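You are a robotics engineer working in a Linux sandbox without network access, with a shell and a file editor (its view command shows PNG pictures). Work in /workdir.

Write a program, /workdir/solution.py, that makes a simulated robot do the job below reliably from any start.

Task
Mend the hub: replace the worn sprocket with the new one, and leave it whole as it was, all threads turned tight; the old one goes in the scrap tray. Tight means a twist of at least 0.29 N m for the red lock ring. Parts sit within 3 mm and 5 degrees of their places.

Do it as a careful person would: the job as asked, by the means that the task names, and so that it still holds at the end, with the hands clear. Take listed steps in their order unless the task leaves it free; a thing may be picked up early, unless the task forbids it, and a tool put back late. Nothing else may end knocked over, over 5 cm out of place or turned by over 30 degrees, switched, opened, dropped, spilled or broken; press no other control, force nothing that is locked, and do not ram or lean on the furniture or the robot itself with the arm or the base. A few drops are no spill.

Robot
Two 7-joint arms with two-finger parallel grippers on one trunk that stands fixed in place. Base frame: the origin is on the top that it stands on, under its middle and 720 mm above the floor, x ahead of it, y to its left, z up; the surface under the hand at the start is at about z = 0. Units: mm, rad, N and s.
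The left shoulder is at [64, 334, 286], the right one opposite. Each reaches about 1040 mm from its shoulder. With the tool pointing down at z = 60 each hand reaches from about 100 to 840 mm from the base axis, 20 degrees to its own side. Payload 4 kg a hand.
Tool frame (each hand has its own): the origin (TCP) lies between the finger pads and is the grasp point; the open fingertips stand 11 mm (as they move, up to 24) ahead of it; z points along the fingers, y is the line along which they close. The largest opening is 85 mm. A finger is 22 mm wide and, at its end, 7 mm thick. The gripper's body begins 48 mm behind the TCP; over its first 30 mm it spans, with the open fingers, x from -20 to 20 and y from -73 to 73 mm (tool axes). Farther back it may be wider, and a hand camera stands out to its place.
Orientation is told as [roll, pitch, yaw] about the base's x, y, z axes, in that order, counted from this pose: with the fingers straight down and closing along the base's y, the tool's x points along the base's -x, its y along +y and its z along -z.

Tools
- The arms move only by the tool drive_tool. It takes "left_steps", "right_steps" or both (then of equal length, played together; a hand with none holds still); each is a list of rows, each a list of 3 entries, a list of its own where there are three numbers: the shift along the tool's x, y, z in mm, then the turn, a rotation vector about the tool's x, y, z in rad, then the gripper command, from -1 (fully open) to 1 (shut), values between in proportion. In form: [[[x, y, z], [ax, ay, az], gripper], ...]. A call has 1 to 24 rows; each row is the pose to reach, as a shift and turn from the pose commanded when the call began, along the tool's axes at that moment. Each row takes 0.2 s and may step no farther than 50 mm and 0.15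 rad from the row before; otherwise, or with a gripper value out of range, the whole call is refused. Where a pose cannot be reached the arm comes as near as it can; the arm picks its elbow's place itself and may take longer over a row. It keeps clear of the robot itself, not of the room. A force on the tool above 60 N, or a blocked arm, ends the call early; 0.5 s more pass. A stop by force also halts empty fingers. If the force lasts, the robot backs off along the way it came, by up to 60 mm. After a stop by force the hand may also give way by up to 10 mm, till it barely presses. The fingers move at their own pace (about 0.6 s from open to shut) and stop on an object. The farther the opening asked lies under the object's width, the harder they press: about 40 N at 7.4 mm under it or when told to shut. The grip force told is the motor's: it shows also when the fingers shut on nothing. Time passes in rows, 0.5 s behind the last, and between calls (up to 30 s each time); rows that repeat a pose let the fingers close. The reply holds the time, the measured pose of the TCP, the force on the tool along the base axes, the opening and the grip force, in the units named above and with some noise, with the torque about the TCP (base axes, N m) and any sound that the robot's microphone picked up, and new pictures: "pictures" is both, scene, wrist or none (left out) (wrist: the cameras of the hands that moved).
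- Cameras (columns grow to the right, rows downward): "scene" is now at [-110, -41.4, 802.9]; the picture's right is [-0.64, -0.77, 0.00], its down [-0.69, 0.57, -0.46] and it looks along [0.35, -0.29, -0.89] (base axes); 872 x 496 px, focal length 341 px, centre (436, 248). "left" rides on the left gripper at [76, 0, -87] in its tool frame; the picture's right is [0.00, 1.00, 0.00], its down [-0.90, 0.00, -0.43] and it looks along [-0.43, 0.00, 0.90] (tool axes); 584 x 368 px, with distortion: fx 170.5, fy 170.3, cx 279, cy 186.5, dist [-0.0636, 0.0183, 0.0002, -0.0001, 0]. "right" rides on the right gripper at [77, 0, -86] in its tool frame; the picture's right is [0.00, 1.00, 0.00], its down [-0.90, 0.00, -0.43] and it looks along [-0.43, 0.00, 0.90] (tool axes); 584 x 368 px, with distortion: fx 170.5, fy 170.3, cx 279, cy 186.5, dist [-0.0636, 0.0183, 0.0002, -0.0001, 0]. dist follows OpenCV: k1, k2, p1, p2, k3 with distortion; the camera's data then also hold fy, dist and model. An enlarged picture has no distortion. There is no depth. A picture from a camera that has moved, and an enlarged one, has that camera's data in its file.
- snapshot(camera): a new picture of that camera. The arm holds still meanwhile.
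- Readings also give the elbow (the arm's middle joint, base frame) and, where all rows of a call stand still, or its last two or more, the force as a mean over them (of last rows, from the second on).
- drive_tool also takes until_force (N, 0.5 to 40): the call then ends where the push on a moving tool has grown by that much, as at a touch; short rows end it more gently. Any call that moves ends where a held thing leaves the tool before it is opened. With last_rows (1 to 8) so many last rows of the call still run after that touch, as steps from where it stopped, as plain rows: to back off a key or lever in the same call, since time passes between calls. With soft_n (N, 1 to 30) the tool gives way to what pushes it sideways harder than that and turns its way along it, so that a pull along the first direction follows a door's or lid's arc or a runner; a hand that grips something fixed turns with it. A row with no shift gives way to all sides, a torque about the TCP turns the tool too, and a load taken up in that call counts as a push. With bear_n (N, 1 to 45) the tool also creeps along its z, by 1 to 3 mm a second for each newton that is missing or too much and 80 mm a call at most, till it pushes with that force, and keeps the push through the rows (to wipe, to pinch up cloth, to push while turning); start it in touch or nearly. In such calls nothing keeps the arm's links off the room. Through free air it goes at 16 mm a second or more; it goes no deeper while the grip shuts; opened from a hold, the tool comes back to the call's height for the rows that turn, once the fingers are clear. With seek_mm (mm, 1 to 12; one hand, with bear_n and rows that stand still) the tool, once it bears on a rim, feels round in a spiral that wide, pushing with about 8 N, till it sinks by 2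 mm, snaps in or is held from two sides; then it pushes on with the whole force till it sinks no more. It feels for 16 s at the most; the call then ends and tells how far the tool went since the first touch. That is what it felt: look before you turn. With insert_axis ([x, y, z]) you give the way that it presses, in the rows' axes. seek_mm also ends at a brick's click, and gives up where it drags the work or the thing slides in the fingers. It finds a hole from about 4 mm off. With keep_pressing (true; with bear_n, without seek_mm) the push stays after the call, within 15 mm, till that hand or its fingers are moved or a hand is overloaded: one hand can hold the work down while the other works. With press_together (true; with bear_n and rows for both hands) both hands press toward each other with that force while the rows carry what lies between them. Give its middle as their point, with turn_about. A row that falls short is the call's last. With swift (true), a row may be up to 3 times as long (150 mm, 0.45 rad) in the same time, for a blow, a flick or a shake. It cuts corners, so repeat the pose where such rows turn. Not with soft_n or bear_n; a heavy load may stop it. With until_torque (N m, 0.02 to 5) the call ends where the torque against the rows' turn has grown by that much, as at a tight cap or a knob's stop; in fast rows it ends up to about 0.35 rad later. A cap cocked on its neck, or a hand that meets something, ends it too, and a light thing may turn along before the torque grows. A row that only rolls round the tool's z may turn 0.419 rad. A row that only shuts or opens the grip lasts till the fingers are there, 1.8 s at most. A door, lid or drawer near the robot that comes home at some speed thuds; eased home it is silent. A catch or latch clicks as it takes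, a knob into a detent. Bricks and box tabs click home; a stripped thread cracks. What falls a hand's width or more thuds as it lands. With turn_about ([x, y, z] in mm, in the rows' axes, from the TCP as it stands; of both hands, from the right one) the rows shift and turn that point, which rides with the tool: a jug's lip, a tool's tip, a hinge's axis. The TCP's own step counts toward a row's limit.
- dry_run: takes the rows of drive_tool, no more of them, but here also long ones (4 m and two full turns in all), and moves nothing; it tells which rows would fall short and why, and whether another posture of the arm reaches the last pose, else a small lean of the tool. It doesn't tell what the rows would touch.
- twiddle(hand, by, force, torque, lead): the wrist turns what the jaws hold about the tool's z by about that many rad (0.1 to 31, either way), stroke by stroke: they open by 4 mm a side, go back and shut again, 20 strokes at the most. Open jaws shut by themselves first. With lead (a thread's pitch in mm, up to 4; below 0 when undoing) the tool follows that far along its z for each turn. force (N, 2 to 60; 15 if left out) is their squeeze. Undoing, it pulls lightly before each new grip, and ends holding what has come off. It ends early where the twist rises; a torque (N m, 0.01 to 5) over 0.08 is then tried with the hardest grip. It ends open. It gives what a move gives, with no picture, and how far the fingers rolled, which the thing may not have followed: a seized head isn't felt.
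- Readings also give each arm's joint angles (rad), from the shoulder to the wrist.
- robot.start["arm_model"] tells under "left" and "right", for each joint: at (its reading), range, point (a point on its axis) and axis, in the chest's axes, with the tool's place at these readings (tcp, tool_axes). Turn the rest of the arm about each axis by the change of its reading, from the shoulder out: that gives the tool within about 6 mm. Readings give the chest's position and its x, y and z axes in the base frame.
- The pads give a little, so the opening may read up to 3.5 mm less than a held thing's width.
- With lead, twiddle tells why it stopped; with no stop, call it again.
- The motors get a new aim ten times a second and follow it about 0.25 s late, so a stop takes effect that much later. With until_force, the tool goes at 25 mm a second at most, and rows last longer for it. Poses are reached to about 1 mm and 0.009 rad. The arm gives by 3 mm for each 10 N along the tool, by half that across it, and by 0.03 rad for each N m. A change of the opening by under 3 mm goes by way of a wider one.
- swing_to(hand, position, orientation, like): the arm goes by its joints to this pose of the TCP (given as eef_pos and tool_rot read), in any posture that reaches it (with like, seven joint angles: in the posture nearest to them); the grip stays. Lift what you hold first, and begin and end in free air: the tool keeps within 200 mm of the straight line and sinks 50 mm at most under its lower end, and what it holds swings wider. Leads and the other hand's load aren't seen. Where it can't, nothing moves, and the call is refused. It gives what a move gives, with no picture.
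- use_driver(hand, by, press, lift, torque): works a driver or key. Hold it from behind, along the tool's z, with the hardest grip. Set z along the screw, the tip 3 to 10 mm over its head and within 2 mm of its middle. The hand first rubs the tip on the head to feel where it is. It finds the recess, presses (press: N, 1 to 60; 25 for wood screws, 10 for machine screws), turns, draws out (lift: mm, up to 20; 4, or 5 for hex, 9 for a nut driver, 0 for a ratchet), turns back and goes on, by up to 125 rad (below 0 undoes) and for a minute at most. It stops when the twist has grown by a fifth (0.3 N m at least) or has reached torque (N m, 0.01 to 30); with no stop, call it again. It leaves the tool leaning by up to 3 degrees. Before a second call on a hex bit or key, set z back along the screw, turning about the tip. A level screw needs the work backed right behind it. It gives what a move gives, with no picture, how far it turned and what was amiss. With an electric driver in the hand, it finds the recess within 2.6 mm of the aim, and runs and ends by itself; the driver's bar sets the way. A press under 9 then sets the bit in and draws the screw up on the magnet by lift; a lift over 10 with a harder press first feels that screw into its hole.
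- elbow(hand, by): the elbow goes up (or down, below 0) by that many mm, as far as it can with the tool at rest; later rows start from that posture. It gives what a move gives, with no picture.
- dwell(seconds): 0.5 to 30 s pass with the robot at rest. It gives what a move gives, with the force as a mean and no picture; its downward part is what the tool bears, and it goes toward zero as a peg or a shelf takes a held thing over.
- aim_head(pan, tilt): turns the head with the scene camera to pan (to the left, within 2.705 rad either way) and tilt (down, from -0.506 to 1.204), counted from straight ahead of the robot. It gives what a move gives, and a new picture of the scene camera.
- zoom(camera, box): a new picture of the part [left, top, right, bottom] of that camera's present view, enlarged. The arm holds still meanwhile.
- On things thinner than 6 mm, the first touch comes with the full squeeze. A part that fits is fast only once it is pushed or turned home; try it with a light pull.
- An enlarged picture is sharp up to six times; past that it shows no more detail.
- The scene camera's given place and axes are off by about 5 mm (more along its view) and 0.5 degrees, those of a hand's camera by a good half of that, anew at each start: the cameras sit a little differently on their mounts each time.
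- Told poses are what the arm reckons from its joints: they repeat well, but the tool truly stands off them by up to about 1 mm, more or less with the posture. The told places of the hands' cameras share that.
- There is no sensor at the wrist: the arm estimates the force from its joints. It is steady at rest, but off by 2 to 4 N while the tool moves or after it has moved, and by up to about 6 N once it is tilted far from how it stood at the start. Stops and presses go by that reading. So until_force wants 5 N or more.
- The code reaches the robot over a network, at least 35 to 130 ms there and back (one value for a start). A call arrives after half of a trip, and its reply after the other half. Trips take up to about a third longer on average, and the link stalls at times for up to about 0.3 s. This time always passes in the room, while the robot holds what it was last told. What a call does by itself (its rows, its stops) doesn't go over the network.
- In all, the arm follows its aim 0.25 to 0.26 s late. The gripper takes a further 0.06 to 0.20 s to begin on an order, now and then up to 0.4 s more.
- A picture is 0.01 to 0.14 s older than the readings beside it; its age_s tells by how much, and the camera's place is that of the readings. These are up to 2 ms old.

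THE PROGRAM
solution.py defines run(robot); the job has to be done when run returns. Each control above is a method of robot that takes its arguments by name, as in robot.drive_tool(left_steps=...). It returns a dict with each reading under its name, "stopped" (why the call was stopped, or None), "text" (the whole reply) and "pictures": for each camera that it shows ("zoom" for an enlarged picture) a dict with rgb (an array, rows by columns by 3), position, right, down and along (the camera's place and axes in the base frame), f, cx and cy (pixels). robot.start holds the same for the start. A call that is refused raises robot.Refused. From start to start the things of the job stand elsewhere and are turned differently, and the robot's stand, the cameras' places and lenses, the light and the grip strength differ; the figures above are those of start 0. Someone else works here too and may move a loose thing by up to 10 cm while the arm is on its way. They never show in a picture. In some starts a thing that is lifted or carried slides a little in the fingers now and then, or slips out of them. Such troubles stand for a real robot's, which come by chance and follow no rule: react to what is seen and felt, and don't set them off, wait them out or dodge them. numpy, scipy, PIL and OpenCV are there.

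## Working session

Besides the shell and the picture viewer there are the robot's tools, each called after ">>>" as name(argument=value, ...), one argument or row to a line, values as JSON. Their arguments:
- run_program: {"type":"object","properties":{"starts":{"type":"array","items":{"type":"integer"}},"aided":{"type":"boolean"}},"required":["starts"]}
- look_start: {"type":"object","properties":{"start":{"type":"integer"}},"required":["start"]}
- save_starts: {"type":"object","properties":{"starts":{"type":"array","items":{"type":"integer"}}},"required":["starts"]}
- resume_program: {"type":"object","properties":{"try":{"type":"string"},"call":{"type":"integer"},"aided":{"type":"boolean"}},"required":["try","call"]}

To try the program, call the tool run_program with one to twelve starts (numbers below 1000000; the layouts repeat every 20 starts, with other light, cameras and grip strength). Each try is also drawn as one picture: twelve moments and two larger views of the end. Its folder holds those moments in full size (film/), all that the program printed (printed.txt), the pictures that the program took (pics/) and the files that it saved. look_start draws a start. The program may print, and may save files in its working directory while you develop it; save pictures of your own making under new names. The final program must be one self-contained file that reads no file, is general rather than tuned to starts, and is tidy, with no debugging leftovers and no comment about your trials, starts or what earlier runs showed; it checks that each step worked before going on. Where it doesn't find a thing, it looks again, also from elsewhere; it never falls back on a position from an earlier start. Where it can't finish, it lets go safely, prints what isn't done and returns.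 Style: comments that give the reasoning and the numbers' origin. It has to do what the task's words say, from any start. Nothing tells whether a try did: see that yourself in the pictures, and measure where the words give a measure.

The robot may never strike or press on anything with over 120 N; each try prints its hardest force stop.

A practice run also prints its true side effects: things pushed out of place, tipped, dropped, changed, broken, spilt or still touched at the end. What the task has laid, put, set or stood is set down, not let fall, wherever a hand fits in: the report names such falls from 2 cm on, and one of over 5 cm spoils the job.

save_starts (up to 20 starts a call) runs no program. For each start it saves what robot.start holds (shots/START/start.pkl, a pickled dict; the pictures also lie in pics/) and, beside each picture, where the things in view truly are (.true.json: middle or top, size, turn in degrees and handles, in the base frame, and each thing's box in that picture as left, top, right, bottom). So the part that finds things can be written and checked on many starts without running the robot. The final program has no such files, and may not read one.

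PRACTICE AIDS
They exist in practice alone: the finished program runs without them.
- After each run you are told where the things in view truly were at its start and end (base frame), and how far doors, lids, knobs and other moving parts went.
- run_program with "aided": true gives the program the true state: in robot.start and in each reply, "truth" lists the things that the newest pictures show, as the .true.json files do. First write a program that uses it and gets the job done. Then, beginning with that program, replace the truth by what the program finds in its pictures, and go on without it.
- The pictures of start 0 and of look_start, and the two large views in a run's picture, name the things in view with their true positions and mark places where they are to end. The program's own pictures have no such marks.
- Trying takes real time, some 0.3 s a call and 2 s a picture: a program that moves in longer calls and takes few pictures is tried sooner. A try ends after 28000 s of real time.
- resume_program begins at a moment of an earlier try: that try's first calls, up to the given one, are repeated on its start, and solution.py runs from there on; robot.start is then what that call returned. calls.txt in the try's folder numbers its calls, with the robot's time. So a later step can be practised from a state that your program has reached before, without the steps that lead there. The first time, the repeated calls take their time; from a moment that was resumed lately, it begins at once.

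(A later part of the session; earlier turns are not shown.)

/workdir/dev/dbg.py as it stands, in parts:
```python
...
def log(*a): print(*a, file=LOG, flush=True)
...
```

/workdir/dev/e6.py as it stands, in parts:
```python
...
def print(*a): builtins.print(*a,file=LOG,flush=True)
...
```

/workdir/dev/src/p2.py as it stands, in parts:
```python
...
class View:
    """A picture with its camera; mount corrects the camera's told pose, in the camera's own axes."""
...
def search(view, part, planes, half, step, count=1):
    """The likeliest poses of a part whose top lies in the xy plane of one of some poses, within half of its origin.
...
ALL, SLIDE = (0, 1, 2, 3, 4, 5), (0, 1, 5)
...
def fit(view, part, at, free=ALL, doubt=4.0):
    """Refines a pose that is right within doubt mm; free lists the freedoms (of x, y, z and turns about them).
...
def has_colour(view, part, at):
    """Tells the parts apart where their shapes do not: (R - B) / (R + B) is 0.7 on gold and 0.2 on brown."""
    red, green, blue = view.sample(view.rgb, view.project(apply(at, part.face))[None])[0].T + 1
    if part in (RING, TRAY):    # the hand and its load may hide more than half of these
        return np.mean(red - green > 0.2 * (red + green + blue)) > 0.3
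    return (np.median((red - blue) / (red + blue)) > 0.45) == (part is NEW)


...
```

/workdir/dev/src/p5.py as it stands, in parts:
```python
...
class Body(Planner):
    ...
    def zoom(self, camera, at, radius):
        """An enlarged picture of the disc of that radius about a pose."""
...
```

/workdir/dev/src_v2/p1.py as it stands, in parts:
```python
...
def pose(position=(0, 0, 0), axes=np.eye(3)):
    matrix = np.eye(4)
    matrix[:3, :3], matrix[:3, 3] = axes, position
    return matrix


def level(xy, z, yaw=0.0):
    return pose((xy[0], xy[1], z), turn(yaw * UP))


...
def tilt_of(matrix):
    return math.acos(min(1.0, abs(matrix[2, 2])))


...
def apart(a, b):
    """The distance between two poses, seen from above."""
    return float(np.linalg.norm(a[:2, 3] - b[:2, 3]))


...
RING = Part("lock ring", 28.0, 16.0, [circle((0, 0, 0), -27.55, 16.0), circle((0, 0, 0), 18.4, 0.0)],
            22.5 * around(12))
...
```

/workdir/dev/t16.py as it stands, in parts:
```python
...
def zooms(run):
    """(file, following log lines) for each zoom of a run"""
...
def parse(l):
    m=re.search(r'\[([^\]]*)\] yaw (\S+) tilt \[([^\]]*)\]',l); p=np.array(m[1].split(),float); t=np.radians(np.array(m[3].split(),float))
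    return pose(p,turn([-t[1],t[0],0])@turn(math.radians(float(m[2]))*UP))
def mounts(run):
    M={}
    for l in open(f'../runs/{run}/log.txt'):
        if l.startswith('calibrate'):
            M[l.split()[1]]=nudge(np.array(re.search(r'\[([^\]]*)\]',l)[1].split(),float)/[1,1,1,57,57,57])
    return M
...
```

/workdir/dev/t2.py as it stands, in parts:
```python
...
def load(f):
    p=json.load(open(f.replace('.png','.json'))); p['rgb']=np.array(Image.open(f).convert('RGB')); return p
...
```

```bash
cd /workdir/dev && head -20 t1.py && cat > t23.py <<'EOF'
from t16 import *
from multiprocessing import Pool
def pairs(run):
    fs=sorted(glob.glob(f'../runs/{run}/pics/*zoom.png')); Z=zooms(run); M=mounts(run)
    for f,cam,ls in Z:
        if cam in M and ls and ls[0].startswith('  fit lock ring'): yield run,f,cam,ls
def one(a):
    run,f,cam,ls=a; v=View(load(f),mounts(run)[cam]); at=parse(ls[0]); s0=float(re.search(r'share (\S+)',ls[0])[1])
    b,s=fit(v,RING,level(at[:2,3],at[2,3],0),(0,1,2)); s*=has_colour(v,RING,b)
    c,s2=fit(v,RING,b,ALL,1.0)
    kind='load' if len(ls)>1 and ls[1].startswith('load') else 'meas'
    return f'{f[8:]:36} {kind} d {np.linalg.norm(at[:3,3]-v.pose[:3,3]):4.0f} free z {at[2,3]:6.1f} tilt {math.degrees(tilt_of(at)):5.1f} s {s0:.2f} | level z {b[2,3]:6.1f} dxy {apart(at,b):4.1f} s {s:.2f} | refree z {c[2,3]:6.1f} tilt {math.degrees(tilt_of(c)):5.1f} s {s2:.2f}', tilt_of(at), s0, s
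runs=[d.split('/')[-1] for d in sorted(glob.glob('../runs/02[45]_*'))]
if __name__=='__main__':
    A=[a for r in runs for a in pairs(r)]
    R=Pool(8).map(one,A); print(len(R))
    for t,tilt,s0,s in R:
        if tilt>0.06 and max(s,s0)>0.25: print(t)
    d=np.array([s-s0 for t,tilt,s0,s in R if tilt<=0.06]); print(np.percentile(d,[1,10,50,90,99]))
EOF
python3 t23.py | cut -c1-170
```

```text
import pickle,glob,time,json,os
exec(''.join(open(f).read() for f in sorted(glob.glob('src/p*.py')))+open('dbg.py').read().replace('log.txt','/tmp/dbglog.txt'))
np.set_printoptions(precision=2,suppress=True,linewidth=180)
def S(i): return pickle.load(open(glob.glob(f'../runs/01[01]_start{i}/survey.pkl')[0],'rb'))
337
024_start243/pics/081_zoom.png       meas d  245 free z   11.2 tilt   8.4 s 0.45 | level z   16.1 dxy  0.9 s 0.63 | refree z   16.2 tilt   0.1 s 0.64
024_start246/pics/271_zoom.png       meas d  247 free z   11.5 tilt  10.2 s 0.50 | level z   14.5 dxy  0.4 s 0.67 | refree z   14.7 tilt   1.3 s 0.70
024_start247/pics/183_zoom.png       meas d  256 free z    9.0 tilt   9.0 s 0.47 | level z   14.9 dxy  1.8 s 0.68 | refree z   15.0 tilt   0.9 s 0.66
024_start257/pics/183_zoom.png       meas d  242 free z    9.9 tilt  10.0 s 0.42 | level z   14.7 dxy  1.3 s 0.69 | refree z   14.7 tilt   0.3 s 0.69
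024_start258/pics/185_zoom.png       meas d  254 free z    9.6 tilt   8.2 s 0.45 | level z   15.0 dxy  1.8 s 0.67 | refree z   15.0 tilt   0.2 s 0.68
024_start258/pics/189_zoom.png       meas d  165 free z   15.7 tilt  16.3 s 0.31 | level z   15.6 dxy  6.0 s 0.59 | refree z   15.3 tilt   0.3 s 0.58
024_start258/pics/190_zoom.png       meas d  171 free z   11.4 tilt  22.0 s 0.27 | level z   15.6 dxy  1.3 s 0.58 | refree z   15.4 tilt   0.3 s 0.57
024_start258/pics/225_zoom.png       meas d  257 free z    7.4 tilt   9.8 s 0.44 | level z   14.7 dxy  2.3 s 0.61 | refree z   14.7 tilt   0.8 s 0.60
024_start258/pics/232_zoom.png       meas d  249 free z   12.7 tilt   4.8 s 0.48 | level z   14.6 dxy  0.3 s 0.64 | refree z   14.7 tilt   0.3 s 0.62
024_start265/pics/213_zoom.png       meas d  244 free z   10.1 tilt   7.8 s 0.46 | level z   14.4 dxy  1.3 s 0.64 | refree z   14.4 tilt   0.6 s 0.65
025_start21/pics/275_zoom.png        meas d  181 free z   90.3 tilt  32.5 s 0.31 | level z   99.0 dxy  2.6 s 0.28 | refree z   95.2 tilt  11.0 s 0.34
025_start21/pics/276_zoom.png        meas d  179 free z   92.5 tilt  46.3 s 0.35 | level z   87.2 dxy  5.1 s 0.30 | refree z   90.8 tilt  12.5 s 0.55
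025_start21/pics/282_zoom.png        meas d  198 free z   84.4 tilt  44.8 s 0.23 | level z   93.9 dxy  2.5 s 0.36 | refree z   93.4 tilt   4.2 s 0.43
025_start21/pics/284_zoom.png        meas d  191 free z   91.3 tilt  23.7 s 0.41 | level z   93.9 dxy  0.3 s 0.45 | refree z   93.3 tilt   4.8 s 0.49
025_start21/pics/286_zoom.png        meas d  159 free z   90.9 tilt  10.3 s 0.52 | level z   91.8 dxy  1.0 s 0.38 | refree z   90.8 tilt   9.8 s 0.54
025_start22/pics/081_zoom.png        meas d  222 free z   39.7 tilt  15.5 s 0.30 | level z   13.8 dxy  9.9 s 0.55 | refree z   14.0 tilt   0.8 s 0.57
025_start22/pics/083_zoom.png        meas d  250 free z   13.1 tilt  24.8 s 0.43 | level z   13.8 dxy  1.1 s 0.54 | refree z   13.7 tilt   0.8 s 0.54
025_start22/pics/265_zoom.png        meas d  256 free z    8.5 tilt  10.5 s 0.40 | level z   14.5 dxy  1.7 s 0.66 | refree z   14.9 tilt   0.6 s 0.69
025_start22/pics/279_zoom.png        meas d  251 free z   13.9 tilt  27.6 s 0.43 | level z   14.5 dxy  1.0 s 0.61 | refree z   14.7 tilt   0.6 s 0.61
025_start22/pics/283_zoom.png        meas d  251 free z   14.3 tilt  28.6 s 0.43 | level z   14.4 dxy  1.2 s 0.60 | refree z   14.6 tilt   0.6 s 0.61
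025_start22/pics/287_zoom.png        meas d  251 free z   14.1 tilt  28.3 s 0.44 | level z   14.4 dxy  1.2 s 0.63 | refree z   14.5 tilt   0.4 s 0.62
025_start22/pics/291_zoom.png        meas d  252 free z   13.2 tilt  26.8 s 0.46 | level z   14.3 dxy  0.8 s 0.61 | refree z   14.5 tilt   0.4 s 0.61
025_start22/pics/295_zoom.png        meas d  251 free z   14.1 tilt  28.4 s 0.44 | level z   14.4 dxy  1.2 s 0.59 | refree z   14.5 tilt   0.6 s 0.62
025_start22/pics/300_zoom.png        meas d  250 free z   14.5 tilt  28.8 s 0.43 | level z   14.4 dxy  1.3 s 0.60 | refree z   14.7 tilt   0.7 s 0.61
025_start23/pics/079_zoom.png        meas d  160 free z  103.2 tilt  16.2 s 0.30 | level z  111.4 dxy  2.5 s 0.16 | refree z  110.3 tilt   6.8 s 0.26
025_start23/pics/081_zoom.png        meas d  178 free z   87.9 tilt  40.4 s 0.38 | level z   86.1 dxy  3.5 s 0.53 | refree z   85.8 tilt   0.3 s 0.56
025_start23/pics/085_zoom.png        meas d  179 free z   86.4 tilt  39.3 s 0.43 | level z   86.1 dxy  2.6 s 0.55 | refree z   85.8 tilt   0.4 s 0.56
025_start23/pics/090_zoom.png        meas d  179 free z   86.4 tilt  39.3 s 0.42 | level z   86.1 dxy  2.6 s 0.54 | refree z   85.8 tilt   0.4 s 0.55
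025_start23/pics/094_zoom.png        meas d  179 free z   86.5 tilt  39.3 s 0.44 | level z   86.0 dxy  2.7 s 0.54 | refree z   85.8 tilt   0.4 s 0.55
025_start23/pics/099_zoom.png        meas d  180 free z   86.3 tilt  39.1 s 0.44 | level z   86.1 dxy  2.5 s 0.54 | refree z   85.8 tilt   0.4 s 0.56
025_start23/pics/103_zoom.png        meas d  180 free z   86.3 tilt  39.1 s 0.44 | level z   86.1 dxy  2.5 s 0.55 | refree z   85.8 tilt   0.4 s 0.56
025_start24/pics/378_zoom.png        meas d  248 free z   10.6 tilt  11.9 s 0.44 | level z   14.4 dxy  0.6 s 0.59 | refree z   14.5 tilt   0.4 s 0.59
025_start24/pics/396_zoom.png        meas d  252 free z   21.4 tilt  29.8 s 0.28 | level z   16.4 dxy  2.5 s 0.15 | refree z   14.2 tilt  15.7 s 0.18
025_start24/pics/397_zoom.png        meas d  176 free z   92.2 tilt  13.9 s 0.61 | level z   87.9 dxy  2.1 s 0.27 | refree z   91.3 tilt  13.0 s 0.53
025_start24/pics/402_zoom.png        meas d  170 free z   91.8 tilt  14.3 s 0.69 | level z   92.0 dxy  2.2 s 0.30 | refree z   91.5 tilt  14.5 s 0.57
025_start24/pics/404_zoom.png        meas d  145 free z   91.8 tilt  14.5 s 0.66 | level z   91.2 dxy  2.5 s 0.27 | refree z   91.7 tilt  14.7 s 0.53
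025_start25/pics/309_zoom.png        meas d  249 free z   10.1 tilt   7.1 s 0.44 | level z   14.5 dxy  1.4 s 0.65 | refree z   14.7 tilt   0.3 s 0.65
025_start25/pics/326_zoom.png        meas d  207 free z   52.5 tilt  35.5 s 0.28 | level z   37.7 dxy  4.9 s 0.26 | refree z   35.0 tilt   4.1 s 0.26
025_start25/pics/328_zoom.png        meas d  199 free z   58.9 tilt  22.0 s 0.27 | level z   59.7 dxy  3.5 s 0.19 | refree z   59.1 tilt   1.8 s 0.22
025_start25/pics/329_zoom.png        meas d  200 free z   56.1 tilt  40.3 s 0.31 | level z   39.1 dxy  6.3 s 0.23 | refree z   41.9 tilt   4.4 s 0.30
025_start25/pics/330_zoom.png        meas d  226 free z   32.5 tilt  12.9 s 0.41 | level z   31.6 dxy  1.6 s 0.34 | refree z   31.7 tilt   1.3 s 0.33
025_start25/pics/334_zoom.png        meas d  241 free z   25.5 tilt  16.7 s 0.62 | level z   28.0 dxy  3.1 s 0.35 | refree z   25.5 tilt  17.0 s 0.58
025_start25/pics/336_zoom.png        meas d  148 free z   27.4 tilt  17.5 s 0.62 | level z   27.4 dxy  2.9 s 0.23 | refree z   27.2 tilt  17.7 s 0.54
025_start25/pics/355_zoom.png        meas d  247 free z   11.1 tilt   5.4 s 0.43 | level z   14.7 dxy  1.3 s 0.67 | refree z   14.8 tilt   0.9 s 0.67
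025_start25/pics/359_zoom.png        meas d  247 free z    7.8 tilt   8.2 s 0.34 | level z   14.7 dxy  2.6 s 0.69 | refree z   14.8 tilt   0.6 s 0.70
025_start26/pics/212_zoom.png        meas d  300 free z   12.4 tilt   6.3 s 0.46 | level z   12.4 dxy  0.0 s 0.00 | refree z   12.4 tilt   0.0 s 0.00
025_start26/pics/259_zoom.png        meas d  153 free z   86.3 tilt   5.0 s 0.57 | level z   85.5 dxy  2.3 s 0.21 | refree z   83.6 tilt   3.6 s 0.20
025_start26/pics/271_zoom.png        meas d  186 free z   85.0 tilt   3.7 s 0.52 | level z   84.7 dxy  2.2 s 0.45 | refree z   85.4 tilt   1.7 s 0.52
025_start26/pics/721_zoom.png        load d  144 free z  105.5 tilt   3.8 s 0.54 | level z   95.1 dxy  6.4 s 0.29 | refree z   95.0 tilt   0.7 s 0.30
025_start26/pics/728_zoom.png        load d  272 free z   56.9 tilt   4.9 s 0.56 | level z   56.9 dxy  0.0 s 0.00 | refree z   56.9 tilt   0.0 s 0.00
025_start26/pics/771_zoom.png        meas d  185 free z   12.7 tilt   8.5 s 0.39 | level z   12.5 dxy  2.7 s 0.45 | refree z   13.9 tilt   1.8 s 0.54
025_start26/pics/782_zoom.png        load d  156 free z  115.9 tilt   5.7 s 0.43 | level z  115.9 dxy  0.0 s 0.00 | refree z  115.9 tilt   0.0 s 0.00
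025_start26/pics/790_zoom.png        meas d  155 free z   86.0 tilt   5.5 s 0.54 | level z   83.3 dxy  3.7 s 0.22 | refree z   85.1 tilt   2.6 s 0.26
025_start26/pics/791_zoom.png        meas d  156 free z   85.2 tilt   5.7 s 0.57 | level z   87.1 dxy  0.8 s 0.33 | refree z   88.4 tilt   1.7 s 0.31
025_start26/pics/801_zoom.png        load d  167 free z  105.6 tilt   3.5 s 0.41 | level z   97.6 dxy  2.9 s 0.20 | refree z   98.7 tilt   2.9 s 0.20
025_start30/pics/235_zoom.png        meas d  252 free z    7.9 tilt   8.4 s 0.46 | level z   14.6 dxy  2.2 s 0.56 | refree z   15.7 tilt   1.5 s 0.60
025_start30/pics/237_zoom.png        meas d  244 free z   14.8 tilt  30.1 s 0.43 | level z   14.6 dxy  1.5 s 0.62 | refree z   15.6 tilt   1.2 s 0.64
025_start30/pics/240_zoom.png        meas d  139 free z   14.2 tilt  36.4 s 0.17 | level z   15.4 dxy  0.7 s 0.68 | refree z   15.0 tilt   0.3 s 0.70
025_start30/pics/245_zoom.png        meas d  140 free z   13.4 tilt  37.0 s 0.22 | level z   15.3 dxy  0.5 s 0.68 | refree z   15.0 tilt   0.4 s 0.71
025_start30/pics/253_zoom.png        meas d  253 free z    7.7 tilt  10.0 s 0.40 | level z   15.0 dxy  2.3 s 0.60 | refree z   14.9 tilt   0.4 s 0.59
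025_start30/pics/255_zoom.png        meas d  245 free z   15.5 tilt  31.0 s 0.44 | level z   14.7 dxy  1.5 s 0.59 | refree z   14.8 tilt   0.3 s 0.60
025_start30/pics/257_zoom.png        meas d  139 free z   13.4 tilt  36.7 s 0.19 | level z   15.5 dxy  2.0 s 0.67 | refree z   15.3 tilt   0.3 s 0.68
025_start30/pics/259_zoom.png        meas d  130 free z   16.1 tilt  14.2 s 0.26 | level z   15.4 dxy  1.2 s 0.13 | refree z   12.8 tilt   2.1 s 0.14
025_start30/pics/262_zoom.png        meas d  131 free z   15.7 tilt  14.6 s 0.27 | level z   15.0 dxy  1.4 s 0.15 | refree z   14.3 tilt   1.3 s 0.15
025_start30/pics/271_zoom.png        meas d  252 free z    8.2 tilt  13.6 s 0.34 | level z   14.4 dxy  1.4 s 0.58 | refree z   14.6 tilt   1.5 s 0.66
025_start30/pics/290_zoom.png        meas d  179 free z   92.3 tilt  14.8 s 0.59 | level z   84.8 dxy  2.5 s 0.20 | refree z   91.6 tilt  14.5 s 0.47
025_start30/pics/294_zoom.png        meas d  180 free z   90.8 tilt  14.3 s 0.54 | level z   90.6 dxy  2.1 s 0.27 | refree z   90.1 tilt  14.2 s 0.49
025_start30/pics/296_zoom.png        meas d  152 free z   90.9 tilt  14.2 s 0.53 | level z   90.1 dxy  2.0 s 0.23 | refree z   90.6 tilt  13.9 s 0.47
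025_start35/pics/259_zoom.png        meas d  248 free z   11.3 tilt   5.2 s 0.48 | level z   14.4 dxy  1.1 s 0.67 | refree z   14.7 tilt   0.7 s 0.67
025_start36/pics/082_zoom.png        meas d  167 free z   93.2 tilt  11.3 s 0.64 | level z   95.3 dxy  1.7 s 0.31 | refree z   93.0 tilt  11.6 s 0.65
025_start36/pics/089_zoom.png        meas d  174 free z   91.3 tilt  14.4 s 0.61 | level z   90.2 dxy  2.4 s 0.31 | refree z   91.1 tilt  14.5 s 0.57
025_start36/pics/091_zoom.png        meas d  148 free z   92.0 tilt  14.5 s 0.59 | level z   90.9 dxy  2.8 s 0.24 | refree z   91.8 tilt  14.6 s 0.53
025_start36/pics/326_zoom.png        meas d  247 free z   12.3 tilt   3.5 s 0.54 | level z   14.5 dxy  0.5 s 0.67 | refree z   14.9 tilt   0.7 s 0.68
025_start36/pics/345_zoom.png        meas d  177 free z   90.1 tilt  13.0 s 0.56 | level z   89.0 dxy  1.8 s 0.28 | refree z   90.1 tilt  13.2 s 0.51
025_start36/pics/349_zoom.png        meas d  177 free z   90.5 tilt  12.6 s 0.55 | level z   89.7 dxy  2.0 s 0.29 | refree z   90.5 tilt  13.1 s 0.55
025_start36/pics/351_zoom.png        meas d  149 free z   91.0 tilt  12.7 s 0.50 | level z   89.3 dxy  2.2 s 0.27 | refree z   90.8 tilt  12.8 s 0.55
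025_start38/pics/082_zoom.png        meas d  176 free z   91.4 tilt   7.7 s 0.29 | level z   94.2 dxy  1.7 s 0.24 | refree z   92.3 tilt   6.3 s 0.31
025_start38/pics/083_zoom.png        meas d  177 free z   91.9 tilt  15.8 s 0.48 | level z   98.9 dxy  2.0 s 0.21 | refree z  101.2 tilt   5.6 s 0.34
025_start38/pics/090_zoom.png        meas d  173 free z   91.9 tilt  15.6 s 0.56 | level z   91.8 dxy  2.0 s 0.33 | refree z   91.7 tilt  15.6 s 0.57
025_start38/pics/092_zoom.png        meas d  145 free z   92.6 tilt  16.1 s 0.53 | level z   91.5 dxy  2.6 s 0.25 | refree z   92.2 tilt  15.5 s 0.52
[-0.55 -0.09 -0.01  0.02  0.11]
```

```bash
cd /workdir/runs && python3 - <<'EOF'
import glob,re
for f in sorted(glob.glob('0[12]*/log.txt')):
    L=open(f).read().split('\n'); on=False; out=[]
    for i,l in enumerate(L):
        if l.startswith('STEP screw'): on=True
        if on and l.startswith('down') and 85<float(re.search(r'\[([^\]]*)\]',l)[1].split()[2]):
            m=[x for x in L[i:i+9] if x.startswith('  fit lock')]
            if m: out.append(l.split()[-1]+'/'+re.search(r'\[([^\]]*)\]',m[0])[1].split()[2])
    if on: print(' '.join(out),end=' | ')
EOF
echo; cd 025_start30;  awk '/STEP screw/{c++} c==1' log.txt | head -64 | cut -c1-170 | grep -v "drive 1 "
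```

```text
 | -0.9/91.4 | -0.2/91.6 |  | -0.7/92. | 1.5/91.6 | -0.7/92. | -1.2/91. | -1.0/91.5 | -0.3/92.6 | -0.6/91.8 | -0.4/91.7 | -0.7/91.5 | -0.8/91.8 | -0.6/91.7 | -0.5/91.8 | -0.7/91.7 | -0.5/91.8 | 3.1/109.7 -1.0/91.3 | -0.6/91.2 | -0.4/92.1 | -0.4/91.8 | -0.7/91.5 | -1.0/92.2 | -0.8/91.6 | -0.9/91.8 | -0.8/91.7 | -1.1/92.2 | -1.1/91.3 | -0.9/92.1 | -0.8/91.9 | -0.6/91.9 | -0.7/92. |  | -0.4/91.6 | -0.5/91.9 | -2.5/86.3 -2.5/86. -1.8/85.1 | -1.2/91.4 | -0.9/91.9 | -0.7/91.8 | -0.7/91.5 | -1.1/91.7 | 
STEP screw the lock ring on tight
take lock ring left [654.8 342.4  25. ] yaw -150.1 tilt [0. 0.] 0.0 1
travel [654.82 342.37 160.  ] 2 [-0.02  0.8   0.    1.13  0.    1.21  2.64]
   #198 347.5 swing 0 l [654.5, 342.1, 160.4] [-0.002, 0.0, 0.524] F [-1.7, -0.7, -2.9] Tz -0.08 w 83.2 0.0 [-0.02  0.79  0.    1.14 -0.    1.21  2.64]  
   #200 349.5 drive 2 l [655.3, 342.3, 159.7] [-0.001, 0.0, 0.515] F [-3.5, -1.4, -3.2] Tz 0.01 w 66.0 0.1   
   #201 zoom left
  fit lock ring [656.8 343.6   7.9] yaw -0.4 tilt [-6.7 -5. ] share 0.46 rival 0.00
measure left lock ring [656.8 343.6   7.9] yaw -0.4 tilt [-6.7 -5. ] 
   #202 snapshot left
   #203 zoom left
  fit lock ring [653.4 342.1  14.8] yaw -3.1 tilt [-24.9 -16.9] share 0.43 rival 0.00
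measure left lock ring [653.4 342.1  14.8] yaw -3.1 tilt [-24.9 -16.9] 
   #204 352.7 drive 7 l [650.1, 339.8, 52.1] [0.1, -0.546, 0.412] F [-2.0, -0.7, -2.7] Tz -0.05 w 66.0 0.1   
   #205 zoom left
  fit lock ring [654.5 343.2  14.2] yaw -13.9 tilt [-34.9 -10.2] share 0.17 rival 0.00
   #206 snapshot left
   #207 zoom left
  fit lock ring [646.  338.1  16.6] yaw -1.3 tilt [-12.1  -6.2] share 0.24 rival 0.00
   #208 zoom left
  fit lock ring [646.7 338.4  16.1] yaw 0.4 tilt [-12.5  -6.6] share 0.25 rival 0.00
   #209 zoom left
  fit lock ring [646.6 338.4  16.2] yaw -1.5 tilt [-12.6  -6.2] share 0.24 rival 0.00
   #210 zoom left
  fit lock ring [655.2 343.5  13.4] yaw -1.5 tilt [-34.8 -12.6] share 0.22 rival 0.00
TROUBLE the lock ring is not in sight
   #211 355.3 drive 2 l [650.2, 339.5, 51.9] [0.099, -0.544, 0.412] F [-2.8, -0.4, -2.6] Tz -0.1 w 79.2 0.0   
   #212 360.2 drive 11 l [650.0, 339.2, 160.1] [0.099, -0.546, 0.412] F [-2.1, 0.1, -3.5] Tz 0.04 w 79.2 0.0 [0.45 0.61 0.42 1.74 0.32 0.44 2.28]  
   #214 zoom left
  fit lock ring [655.1 342.8  14.9] yaw -7.4 tilt [-0.1 -0.7] share 0.68 rival 0.00
measure left lock ring [654.4 342.5  16. ] yaw -7.4 tilt [0. 0.] 
take lock ring left [654.4 342.5  25. ] yaw -129.1 tilt [0. 0.] 0.0 1
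travel [654.45 342.47 160.  ] 2 [-0.02  0.8   0.    1.14  0.    1.21  2.27]
   #215 364.3 swing 0 l [654.4, 342.5, 160.0] [0.002, -0.003, 0.888] F [-2.6, -0.1, -0.2] Tz -0.09 w 79.2 0.1 [-0.02  0.79  0.    1.14  0.    1.21  2.28]  
   #217 366.3 drive 2 l [654.5, 342.6, 160.3] [-0.005, 0.002, 0.888] F [-1.1, -0.9, -0.8] Tz -0.01 w 66.0 0.1   
   #218 zoom left
  fit lock ring [656.4 344.2   7.7] yaw -9.5 tilt [-6.1 -7.9] share 0.40 rival 0.00
measure left lock ring [656.4 344.2   7.7] yaw -9.5 tilt [-6.1 -7.9] 
   #219 snapshot left
   #220 zoom left
  fit lock ring [653.8 341.5  15.5] yaw -6.6 tilt [-21.7 -22.2] share 0.44 rival 0.00
measure left lock ring [653.8 341.5  15.5] yaw -6.6 tilt [-21.7 -22.2] 
   #221 369.4 drive 7 l [650.0, 337.5, 52.9] [-0.007, -0.567, 0.81] F [-1.0, -2.9, -1.5] Tz 0.2 w 66.0 0.0   
   #222 zoom left
  fit lock ring [653.8 341.7  13.4] yaw -19.2 tilt [-24.9 -27. ] share 0.19 rival 0.00
   #223 snapshot left
   #224 zoom left
  fit lock ring [648.2 336.3  16.1] yaw -0.9 tilt [-10.1 -10. ] share 0.26 rival 0.00
   #225 zoom left
  fit lock ring [654.7 334.3   6.2] yaw -9.0 tilt [-16.  -49.8] share 0.21 rival 0.00
   #226 zoom left
  fit lock ring [649.  337.3  15.3] yaw -2.7 tilt [-10.  -11.2] share 0.24 rival 0.00
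   #227 zoom left
  fit lock ring [648.7 336.8  15.7] yaw 1.3 tilt [-10.2 -10.5] share 0.27 rival 0.00
TROUBLE the lock ring is not in sight
   #228 372.2 drive 2 l [650.0, 337.8, 52.8] [-0.007, -0.569, 0.812] F [-1.4, -2.0, -1.4] Tz 0.14 w 79.2 0.0   
   #229 377.1 drive 11 l [650.4, 338.2, 160.3] [-0.007, -0.567, 0.812] F [-2.6, -2.0, -1.0] Tz -0.12 w 79.2 0.1 [0.5  0.65 0.44 1.66 0.38 0.58 1.85]  
   #231 zoom left
  fit lock ring [654.8 343.1  14.6] yaw -13.3 tilt [ 0.2 -0.3] share 0.65 rival 0.00
measure left lock ring [654.1 342.4  16. ] yaw -13.3 tilt [0. 0.] 
```

```bash
cd /workdir/runs/025_start24;  awk '/STEP bring the worn/{c++} /STEP bring the new/{exit} c==1' log.txt | cut -c1-200 | grep -v "drive 1 \|zoom\|  fit \|travel" | head -100
```

```text
STEP bring the worn sprocket to the tray
take worn sprocket left [235.6 -13.   76.9] yaw 29.7 tilt [24.9 14.2] 0.0 1
   #114 230.1 drive 5 l [119.0, 144.6, 258.8] [0.002, 0.484, -1.391] F [0.7, -1.7, 1.0] Tz 0.05 w 83.2 0.1   
   #115 244.8 swing 0 l [235.8, -13.2, 260.4] [-0.002, 0.523, -2.623] F [1.4, -0.8, -0.2] Tz 0.06 w 83.2 0.1 [ 1.46  0.36 -0.01  1.72  0.49  1.33 -2.17]  
   #116 246.0 drive 3 l [235.5, -13.3, 159.2] [-0.003, 0.527, -2.623] F [1.5, -0.7, 0.0] Tz 0.28 w 83.2 0.0   
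   #117 247.0 drive 2 l [235.4, -13.2, 159.3] [-0.003, 0.526, -2.623] F [1.9, -0.9, 0.2] Tz 0.3 w 79.2 0.0   
measure left worn sprocket [259.1   0.7  62. ] yaw 29.6 tilt [0. 0.] 
   #119 248.2 drive 2 l [236.0, -12.7, 106.6] [0.0, 0.522, -2.628] F [0.7, -1.6, 1.0] Tz 0.06 w 79.2 0.0   
measure left worn sprocket [258.8   1.   62. ] yaw 29.6 tilt [0. 0.] 
   #121 249.5 drive 2 l [235.1, -12.1, 83.3] [0.0, 0.522, -2.628] F [0.2, -1.2, 0.9] Tz 0.05 w 79.2 0.0   
   #122 250.7 drive 3 l [235.1, -12.3, 76.6] [0.002, 0.52, -2.628] F [0.6, -0.3, 1.1] Tz 0.14 w 79.2 0.1   
   #123 252.4 drive 2 l [237.1, -12.6, 78.7] [0.009, 0.522, -2.618] F [3.5, -1.8, 5.2] Tz 0.19 w 68.0 34.5   
width worn sprocket 68.0
way tray [ 290.2 -227.9    8. ] yaw -20.0 tilt [0. 0.] 0.15928159039244527
   #125 254.9 drive 9 l [237.2, -12.6, 118.6] [0.01, 0.524, -2.62] F [0.8, -2.0, -1.9] Tz 0.11 w 68.0 34.2 [ 1.49  0.58  0.04  1.92  0.58  0.95 -2.4 ]  
load worn sprocket [259.5   0.8 101.9] yaw 29.3 tilt [0.1 0.1] slid [ 0.39 -0.43 -0.04 -0.    0.24 -0.13] 
   #127 256.8 drive 4 l [240.2, -50.4, 117.4] [0.01, 0.525, -2.773] F [1.2, -0.1, -1.5] Tz 0.17 w 68.0 34.7   
DROP worn sprocket [264.3 -40.5 100.7] yaw 20.5 tilt [0.1 0.1]
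   #128 257.9 drive 2 l [240.3, -50.4, 117.7] [0.012, 0.525, -2.771] F [1.6, -0.7, 0.1] Tz 0.24 w 79.2 0.1   
   #130 260.8 drive 2 l [240.3, -50.3, 118.7] [0.012, 0.525, -2.771] F [1.9, -0.6, -0.7] Tz 0.18 w 0.0 25.0   
TROUBLE the held thing left the tool
   #131 262.4 drive 2 l [240.3, -50.2, 118.6] [0.012, 0.525, -2.771] F [2.0, -0.6, -0.5] Tz 0.17 w 80.0 0.0   
   #132 264.6 drive 5 l [239.7, -50.4, 159.6] [0.012, 0.524, -2.772] F [0.5, -1.2, -1.3] Tz 0.1 w 80.0 0.1   
   #135 snapshot left
measure left worn sprocket [261.8 -71.7  45.7] yaw 20.8 tilt [  1.4 -33.6] 
take worn sprocket right [264.9 -58.3  73.7] yaw -94.3 tilt [-4.   5.9] 1.0 -1
   #137 279.7 swing 0 l [355.3, 105.5, 322.9] [-0.18, -0.17, 1.92] F [1.9, -2.0, -0.5] Tz 0.1 w 80.0 0.0 [ 0.64  0.22 -0.25  1.6   0.28  1.44  0.3 ]  
   #138 287.9 swing 0 l [306.5, 232.4, 481.5] [0.003, -0.005, 0.0] F [0.5, -0.2, -0.4] Tz 0.12 w 80.0 0.1 [-0.15 -0.09 -0.45  1.37 -0.04  1.85  2.83]  
   #140 292.5 swing 0 r [308.5, -26.0, 355.7] [0.333, 0.455, 0.04] F [-1.8, 0.5, 0.9] Tz -0.15 w 85.2 0.0 [-0.14  0.48 -1.01  1.46 -0.15  1.48  2.29]  
   #141 296.1 swing 0 r [174.6, 148.9, 159.9] [0.0, 0.525, -0.346] F [-2.1, 2.0, 1.2] Tz 0.19 w 85.2 0.1 [ 0.98  0.65 -0.06  1.59 -0.55  1.08  2.07]  
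measure right chain guard [118.8 170.2   9. ] yaw 40.2 tilt [0. 0.] 
   #145 299.6 drive 5 r [174.1, 150.6, 121.8] [-0.482, -0.211, -2.311] F [-2.4, 1.7, 0.9] Tz -0.08 w 85.2 0.1   
   #147 302.2 drive 5 r [174.4, 149.3, 121.0] [0.41, -0.333, 1.855] F [-1.3, 1.2, 1.9] Tz 0.11 w 85.2 0.1   
calibrate right [-0.09 -2.32 -1.23  0.37 -0.4   0.11] [113.8 169.9   9. ] yaw 40.2 tilt [0. 0.] 
   #149 304.2 drive 4 r [174.1, 149.6, 260.3] [0.409, -0.335, 1.859] F [-1.5, 2.0, 1.4] Tz 0.1 w 85.2 0.0   
   #150 308.9 swing 0 r [254.9, 12.3, 302.4] [-0.447, -0.712, -2.747] F [-1.6, 1.5, 1.9] Tz -0.01 w 85.2 0.0 [ 0.61  0.55  0.01  1.45 -0.59  1.73 -0.29]  
   #151 313.7 swing 0 r [310.0, -135.0, 397.9] [-0.494, 0.339, -1.444] F [-2.1, 1.2, 0.6] Tz -0.17 w 85.2 0.0 [-0.35  0.43 -1.    1.39 -0.16  1.8   1.11]  
   #152 318.6 swing 0 r [325.5, -255.0, 477.4] [0.0, -0.004, -0.002] F [-2.1, 1.0, 0.7] Tz -0.09 w 85.2 0.0 [-1.22  0.26 -1.9   1.35  0.26  1.86  2.53]  
   #153 322.2 swing 0 r [651.8, -191.2, 497.9] [-0.049, -1.001, -0.046] F [-1.2, -0.7, 0.8] Tz 0.23 w 85.2 0.0 [-0.31  0.26 -0.99  1.53  1.12  0.87  1.99]  
   #154 325.9 swing 0 r [552.4, 111.5, 459.5] [-0.496, -1.091, 1.358] F [0.3, -0.5, 1.7] Tz 0.33 w 85.2 0.0 [ 0.68  0.21  0.02  1.73  1.98 -0.15  1.46]  
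   #155 329.5 swing 0 r [264.9, -58.6, 260.2] [0.075, -0.1, 1.495] F [0.1, 0.5, 1.3] Tz 0.03 w 85.2 0.0 [ 1.62  0.13  0.92  1.93  2.89 -1.12  0.9 ]  
   #156 330.8 drive 3 r [264.4, -58.5, 159.5] [0.078, -0.094, 1.494] F [-2.1, 0.7, 0.6] Tz 0.16 w 85.2 0.1   
   #157 332.0 drive 2 r [264.3, -58.3, 160.0] [0.079, -0.095, 1.496] F [-1.6, 0.8, -0.1] Tz 0.14 w 79.2 0.1   
measure right worn sprocket [262.1 -74.1  47.1] yaw 20.0 tilt [ -0.8 -33.2] 
   #159 333.9 drive 2 r [264.5, -59.5, 105.2] [0.046, -0.094, 1.483] F [-1.8, 0.4, 0.4] Tz -0.21 w 79.2 0.1   
measure right worn sprocket [262.3 -74.2  47.3] yaw 20.0 tilt [ -0.6 -33.7] 
   #161 335.1 drive 2 r [263.6, -60.7, 82.7] [0.054, -0.103, 1.484] F [-0.8, 0.4, 1.1] Tz 0.04 w 79.2 0.1   
   #162 336.1 drive 2 r [264.5, -60.2, 75.6] [0.052, -0.103, 1.484] F [-0.8, 0.6, 2.0] Tz 0.07 w 79.2 0.0   
   #163 338.6 drive 2 r [264.6, -60.4, 76.0] [0.052, -0.101, 1.482] F [-1.2, 0.3, 3.5] Tz -0.01 w 68.0 35.0   
width worn sprocket 68.0
way tray [ 290.2 -227.9    8. ] yaw -120.0 tilt [0. 0.] 1.9828775287153926
   #165 341.7 drive 24 r [264.7, -56.7, 87.3] [0.044, 0.049, 1.466] F [-1.6, 1.0, 0.4] Tz 0.2 w 0.0 27.7 [ 1.5   0.57  0.81  2.12  2.54 -0.77  1.18] stopped in row 13 (right hand): the held thing left
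TROUBLE stopped in row 13 (right hand): the held thing left the tool; the commanded pose is now the measured one
   #166 343.5 drive 2 r [265.0, -57.4, 85.6] [0.044, 0.052, 1.466] F [-1.3, 0.8, 0.8] Tz 0.01 w 79.2 0.0   
   #167 347.0 drive 8 r [264.7, -57.6, 158.1] [0.044, 0.051, 1.466] F [-1.0, 0.6, 1.1] Tz -0.03 w 79.2 0.0   
measure right worn sprocket [262.8 -86.3  42. ] yaw 61.8 tilt [  5.2 -27.2] 
take worn sprocket right [276.1 -71.2  65.8] yaw -109.4 tilt [-16.9   0.3] 1.0 -1
   #170 349.8 swing 0 r [276.4, -70.9, 160.2] [0.283, 0.098, 1.236] F [0.2, 1.1, 1.5] Tz 0.04 w 79.2 0.1 [ 1.35  0.55  0.95  1.92  2.54 -1.25  1.1 ]  
   #172 351.5 drive 2 r [276.3, -71.1, 160.1] [0.283, 0.1, 1.227] F [0.0, 1.5, 0.9] Tz 0.13 w 79.2 0.0   
measure right worn sprocket [262.7 -86.2  42.1] yaw 6.1 tilt [  5.3 -27.2] 
   #174 352.9 drive 3 r [275.2, -71.8, 95.6] [0.286, 0.096, 1.229] F [-1.9, 1.6, 1.5] Tz 0.08 w 79.2 0.0   
measure right worn sprocket [263.  -85.6  43.1] yaw 6.0 tilt [  5.  -27.9] 
   #176 354.1 drive 2 r [275.3, -71.4, 73.6] [0.286, 0.086, 1.229] F [-1.3, 0.5, 0.8] Tz 0.06 w 79.6 0.1   
   #177 355.3 drive 3 r [275.3, -71.1, 67.2] [0.286, 0.086, 1.229] F [-1.1, 0.9, 1.2] Tz 0.1 w 79.2 0.0   
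   #178 357.3 drive 2 r [276.7, -70.9, 71.3] [0.292, 0.08, 1.229] F [-1.2, -2.1, 12.3] Tz 0.02 w 45.6 34.1   
width worn sprocket 45.6
TROUBLE the fingers missed the worn sprocket
   #179 359.1 drive 2 r [277.0, -71.0, 71.5] [0.293, 0.08, 1.231] F [-1.7, 0.6, 2.1] Tz -0.06 w 79.6 0.1   
   #180 363.4 drive 10 r [275.6, -71.4, 159.8] [0.293, 0.08, 1.231] F [-2.7, 0.7, 1.4] Tz -0.09 w 79.6 0.0 [ 1.33  0.54  0.93  1.94  2.54 -1.23  1.11]  
measure right worn sprocket [274.4 -90.4  40.7] yaw 7.7 tilt [  8.2 -24.8] 
take worn sprocket right [288.2 -73.9  63.3] yaw -107.5 tilt [-19.3  -2.5] 1.0 -1
   #183 365.7 swing 0 r [288.1, -73.8, 160.3] [0.314, 0.152, 1.265] F [-2.4, 0.2, 0.3] Tz -0.13 w 79.6 0.0 [ 1.31  0.62  0.95  1.84  2.55 -1.34  1.13]  
   #185 367.4 drive 2 r [288.1, -73.8, 159.2] [0.314, 0.15, 1.265] F [-2.5, 0.9, 0.4] Tz 0.03 w 79.6 0.1   
measure right worn sprocket [274.3 -90.1  40.5] yaw 7.7 tilt [  8.3 -24.6] 
   #187 369.0 drive 3 r [288.6, -74.6, 92.3] [0.314, 0.152, 1.265] F [-1.7, 0.8, 1.9] Tz 0.11 w 79.6 0.1   
measure right worn sprocket [273.9 -90.   40.8] yaw 7.6 tilt [  8.  -25.1] 
   #189 370.3 drive 2 r [287.5, -73.6, 69.6] [0.307, 0.145, 1.264] F [-2.1, 1.0, 0.7] Tz 0.0 w 79.6 0.1   
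   #190 371.3 drive 2 r [287.5, -73.5, 63.5] [0.307, 0.145, 1.264] F [-1.3, 0.7, 1.0] Tz 0.09 w 79.6 0.0   
   #191 372.6 drive 2 r [287.9, -73.7, 63.8] [0.314, 0.145, 1.265] F [-1.2, 0.4, 3.8] Tz 0.07 w 67.6 34.7   
width worn sprocket 67.6
way tray [ 290.2 -227.9    8. ] yaw -120.0 tilt [0. 0.] 1.6285963178801517
   #193 378.1 drive 24 r [285.5, -66.8, 101.8] [0.1, 0.415, 1.222] F [-1.4, 1.5, -0.3] Tz -0.11 w 67.6 34.5 [ 1.48  0.86  0.98  1.75  2.61 -1.32  0.9 ]  
   #194 380.7 drive 10 r [284.5, -64.7, 116.5] [-0.002, 0.518, 1.182] F [-2.0, 0.6, -0.5] Tz -0.03 w 67.6 34.7 [ 1.54  0.91  1.01  1.67  2.69 -1.42  0.79]  
load worn sprocket [274.3 -89.9  98.7] yaw 7.1 tilt [ 1.5 -0.5] slid [ 0.21  0.12 -2.34  0.54  1.7  -0.72] 
   #196 384.5 drive 24 r [300.2, -110.2, 120.1] [-0.037, 0.513, 0.579] F [-1.6, 0.2, 0.4] Tz 0.0 w 0.0 28.4 [ 1.35  0.93  1.12  1.74  2.54 -1.51  0.58] stopped in row 14 (right hand): the held thing l
TROUBLE stopped in row 14 (right hand): the held thing left the tool; the commanded pose is now the measured one
   #197 386.1 drive 2 r [300.1, -110.1, 119.9] [-0.035, 0.515, 0.579] F [-1.5, 0.3, 0.6] Tz 0.01 w 79.6 0.0   
   #198 388.2 drive 4 r [300.4, -110.7, 160.1] [-0.035, 0.513, 0.579] F [-1.9, 1.3, 0.6] Tz -0.02 w 79.6 0.1   
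   #201 snapshot right
measure right worn sprocket [ 294.1 -124.    28. ] yaw 45.2 tilt [-0.4  5.7] 
take worn sprocket right [ 301.2 -148.8   45.5] yaw 104.8 tilt [-7.3 22.6] 0.0 1
   #203 396.9 drive 6 r [300.3, -111.4, 360.7] [-0.035, 0.513, 0.579] F [-2.0, 1.4, 1.2] Tz 0.05 w 79.6 0.0   
   #204 401.1 swing 0 r [580.8, 97.9, 480.6] [0.882, -0.813, 0.047] F [-0.7, -1.6, 1.1] Tz 0.24 w 79.6 0.1 [ 0.95  0.34  0.72  1.52  1.77 -0.86  0.82]  
   #205 405.1 swing 0 r [693.8, -233.8, 492.7] [1.082, -0.426, -1.358] F [-0.4, -0.6, 0.7] Tz 0.31 w 79.6 0.0 [0.56 0.15 0.35 1.68 0.7  0.28 1.23]  
   #206 409.2 swing 0 r [300.5, -149.0, 360.5] [-0.019, 0.429, -1.312] F [-0.3, -0.4, 1.8] Tz -0.09 w 79.6 0.1 [ 0.2  -0.05  0.    1.83 -0.43  1.43  1.71]  
   #207 411.1 drive 6 r [301.4, -149.8, 159.5] [-0.023, 0.421, -1.312] F [0.2, -0.4, 1.3] Tz 0.06 w 79.6 0.0   
   #208 412.1 drive 2 r [301.4, -149.6, 159.8] [-0.023, 0.42, -1.311] F [-0.1, -0.1, 1.2] Tz 0.03 w 79.6 0.1   
measure right worn sprocket [ 294.1 -123.6   27.9] yaw -14.6 tilt [0.4 5.7] 
   #210 413.5 drive 3 r [301.5, -149.0, 74.1] [-0.038, 0.426, -1.321] F [-0.8, 0.7, 2.0] Tz 0.12 w 79.6 0.0   
measure right worn sprocket [ 294.2 -124.4   27.1] yaw -14.7 tilt [0.4 4.1] 
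```

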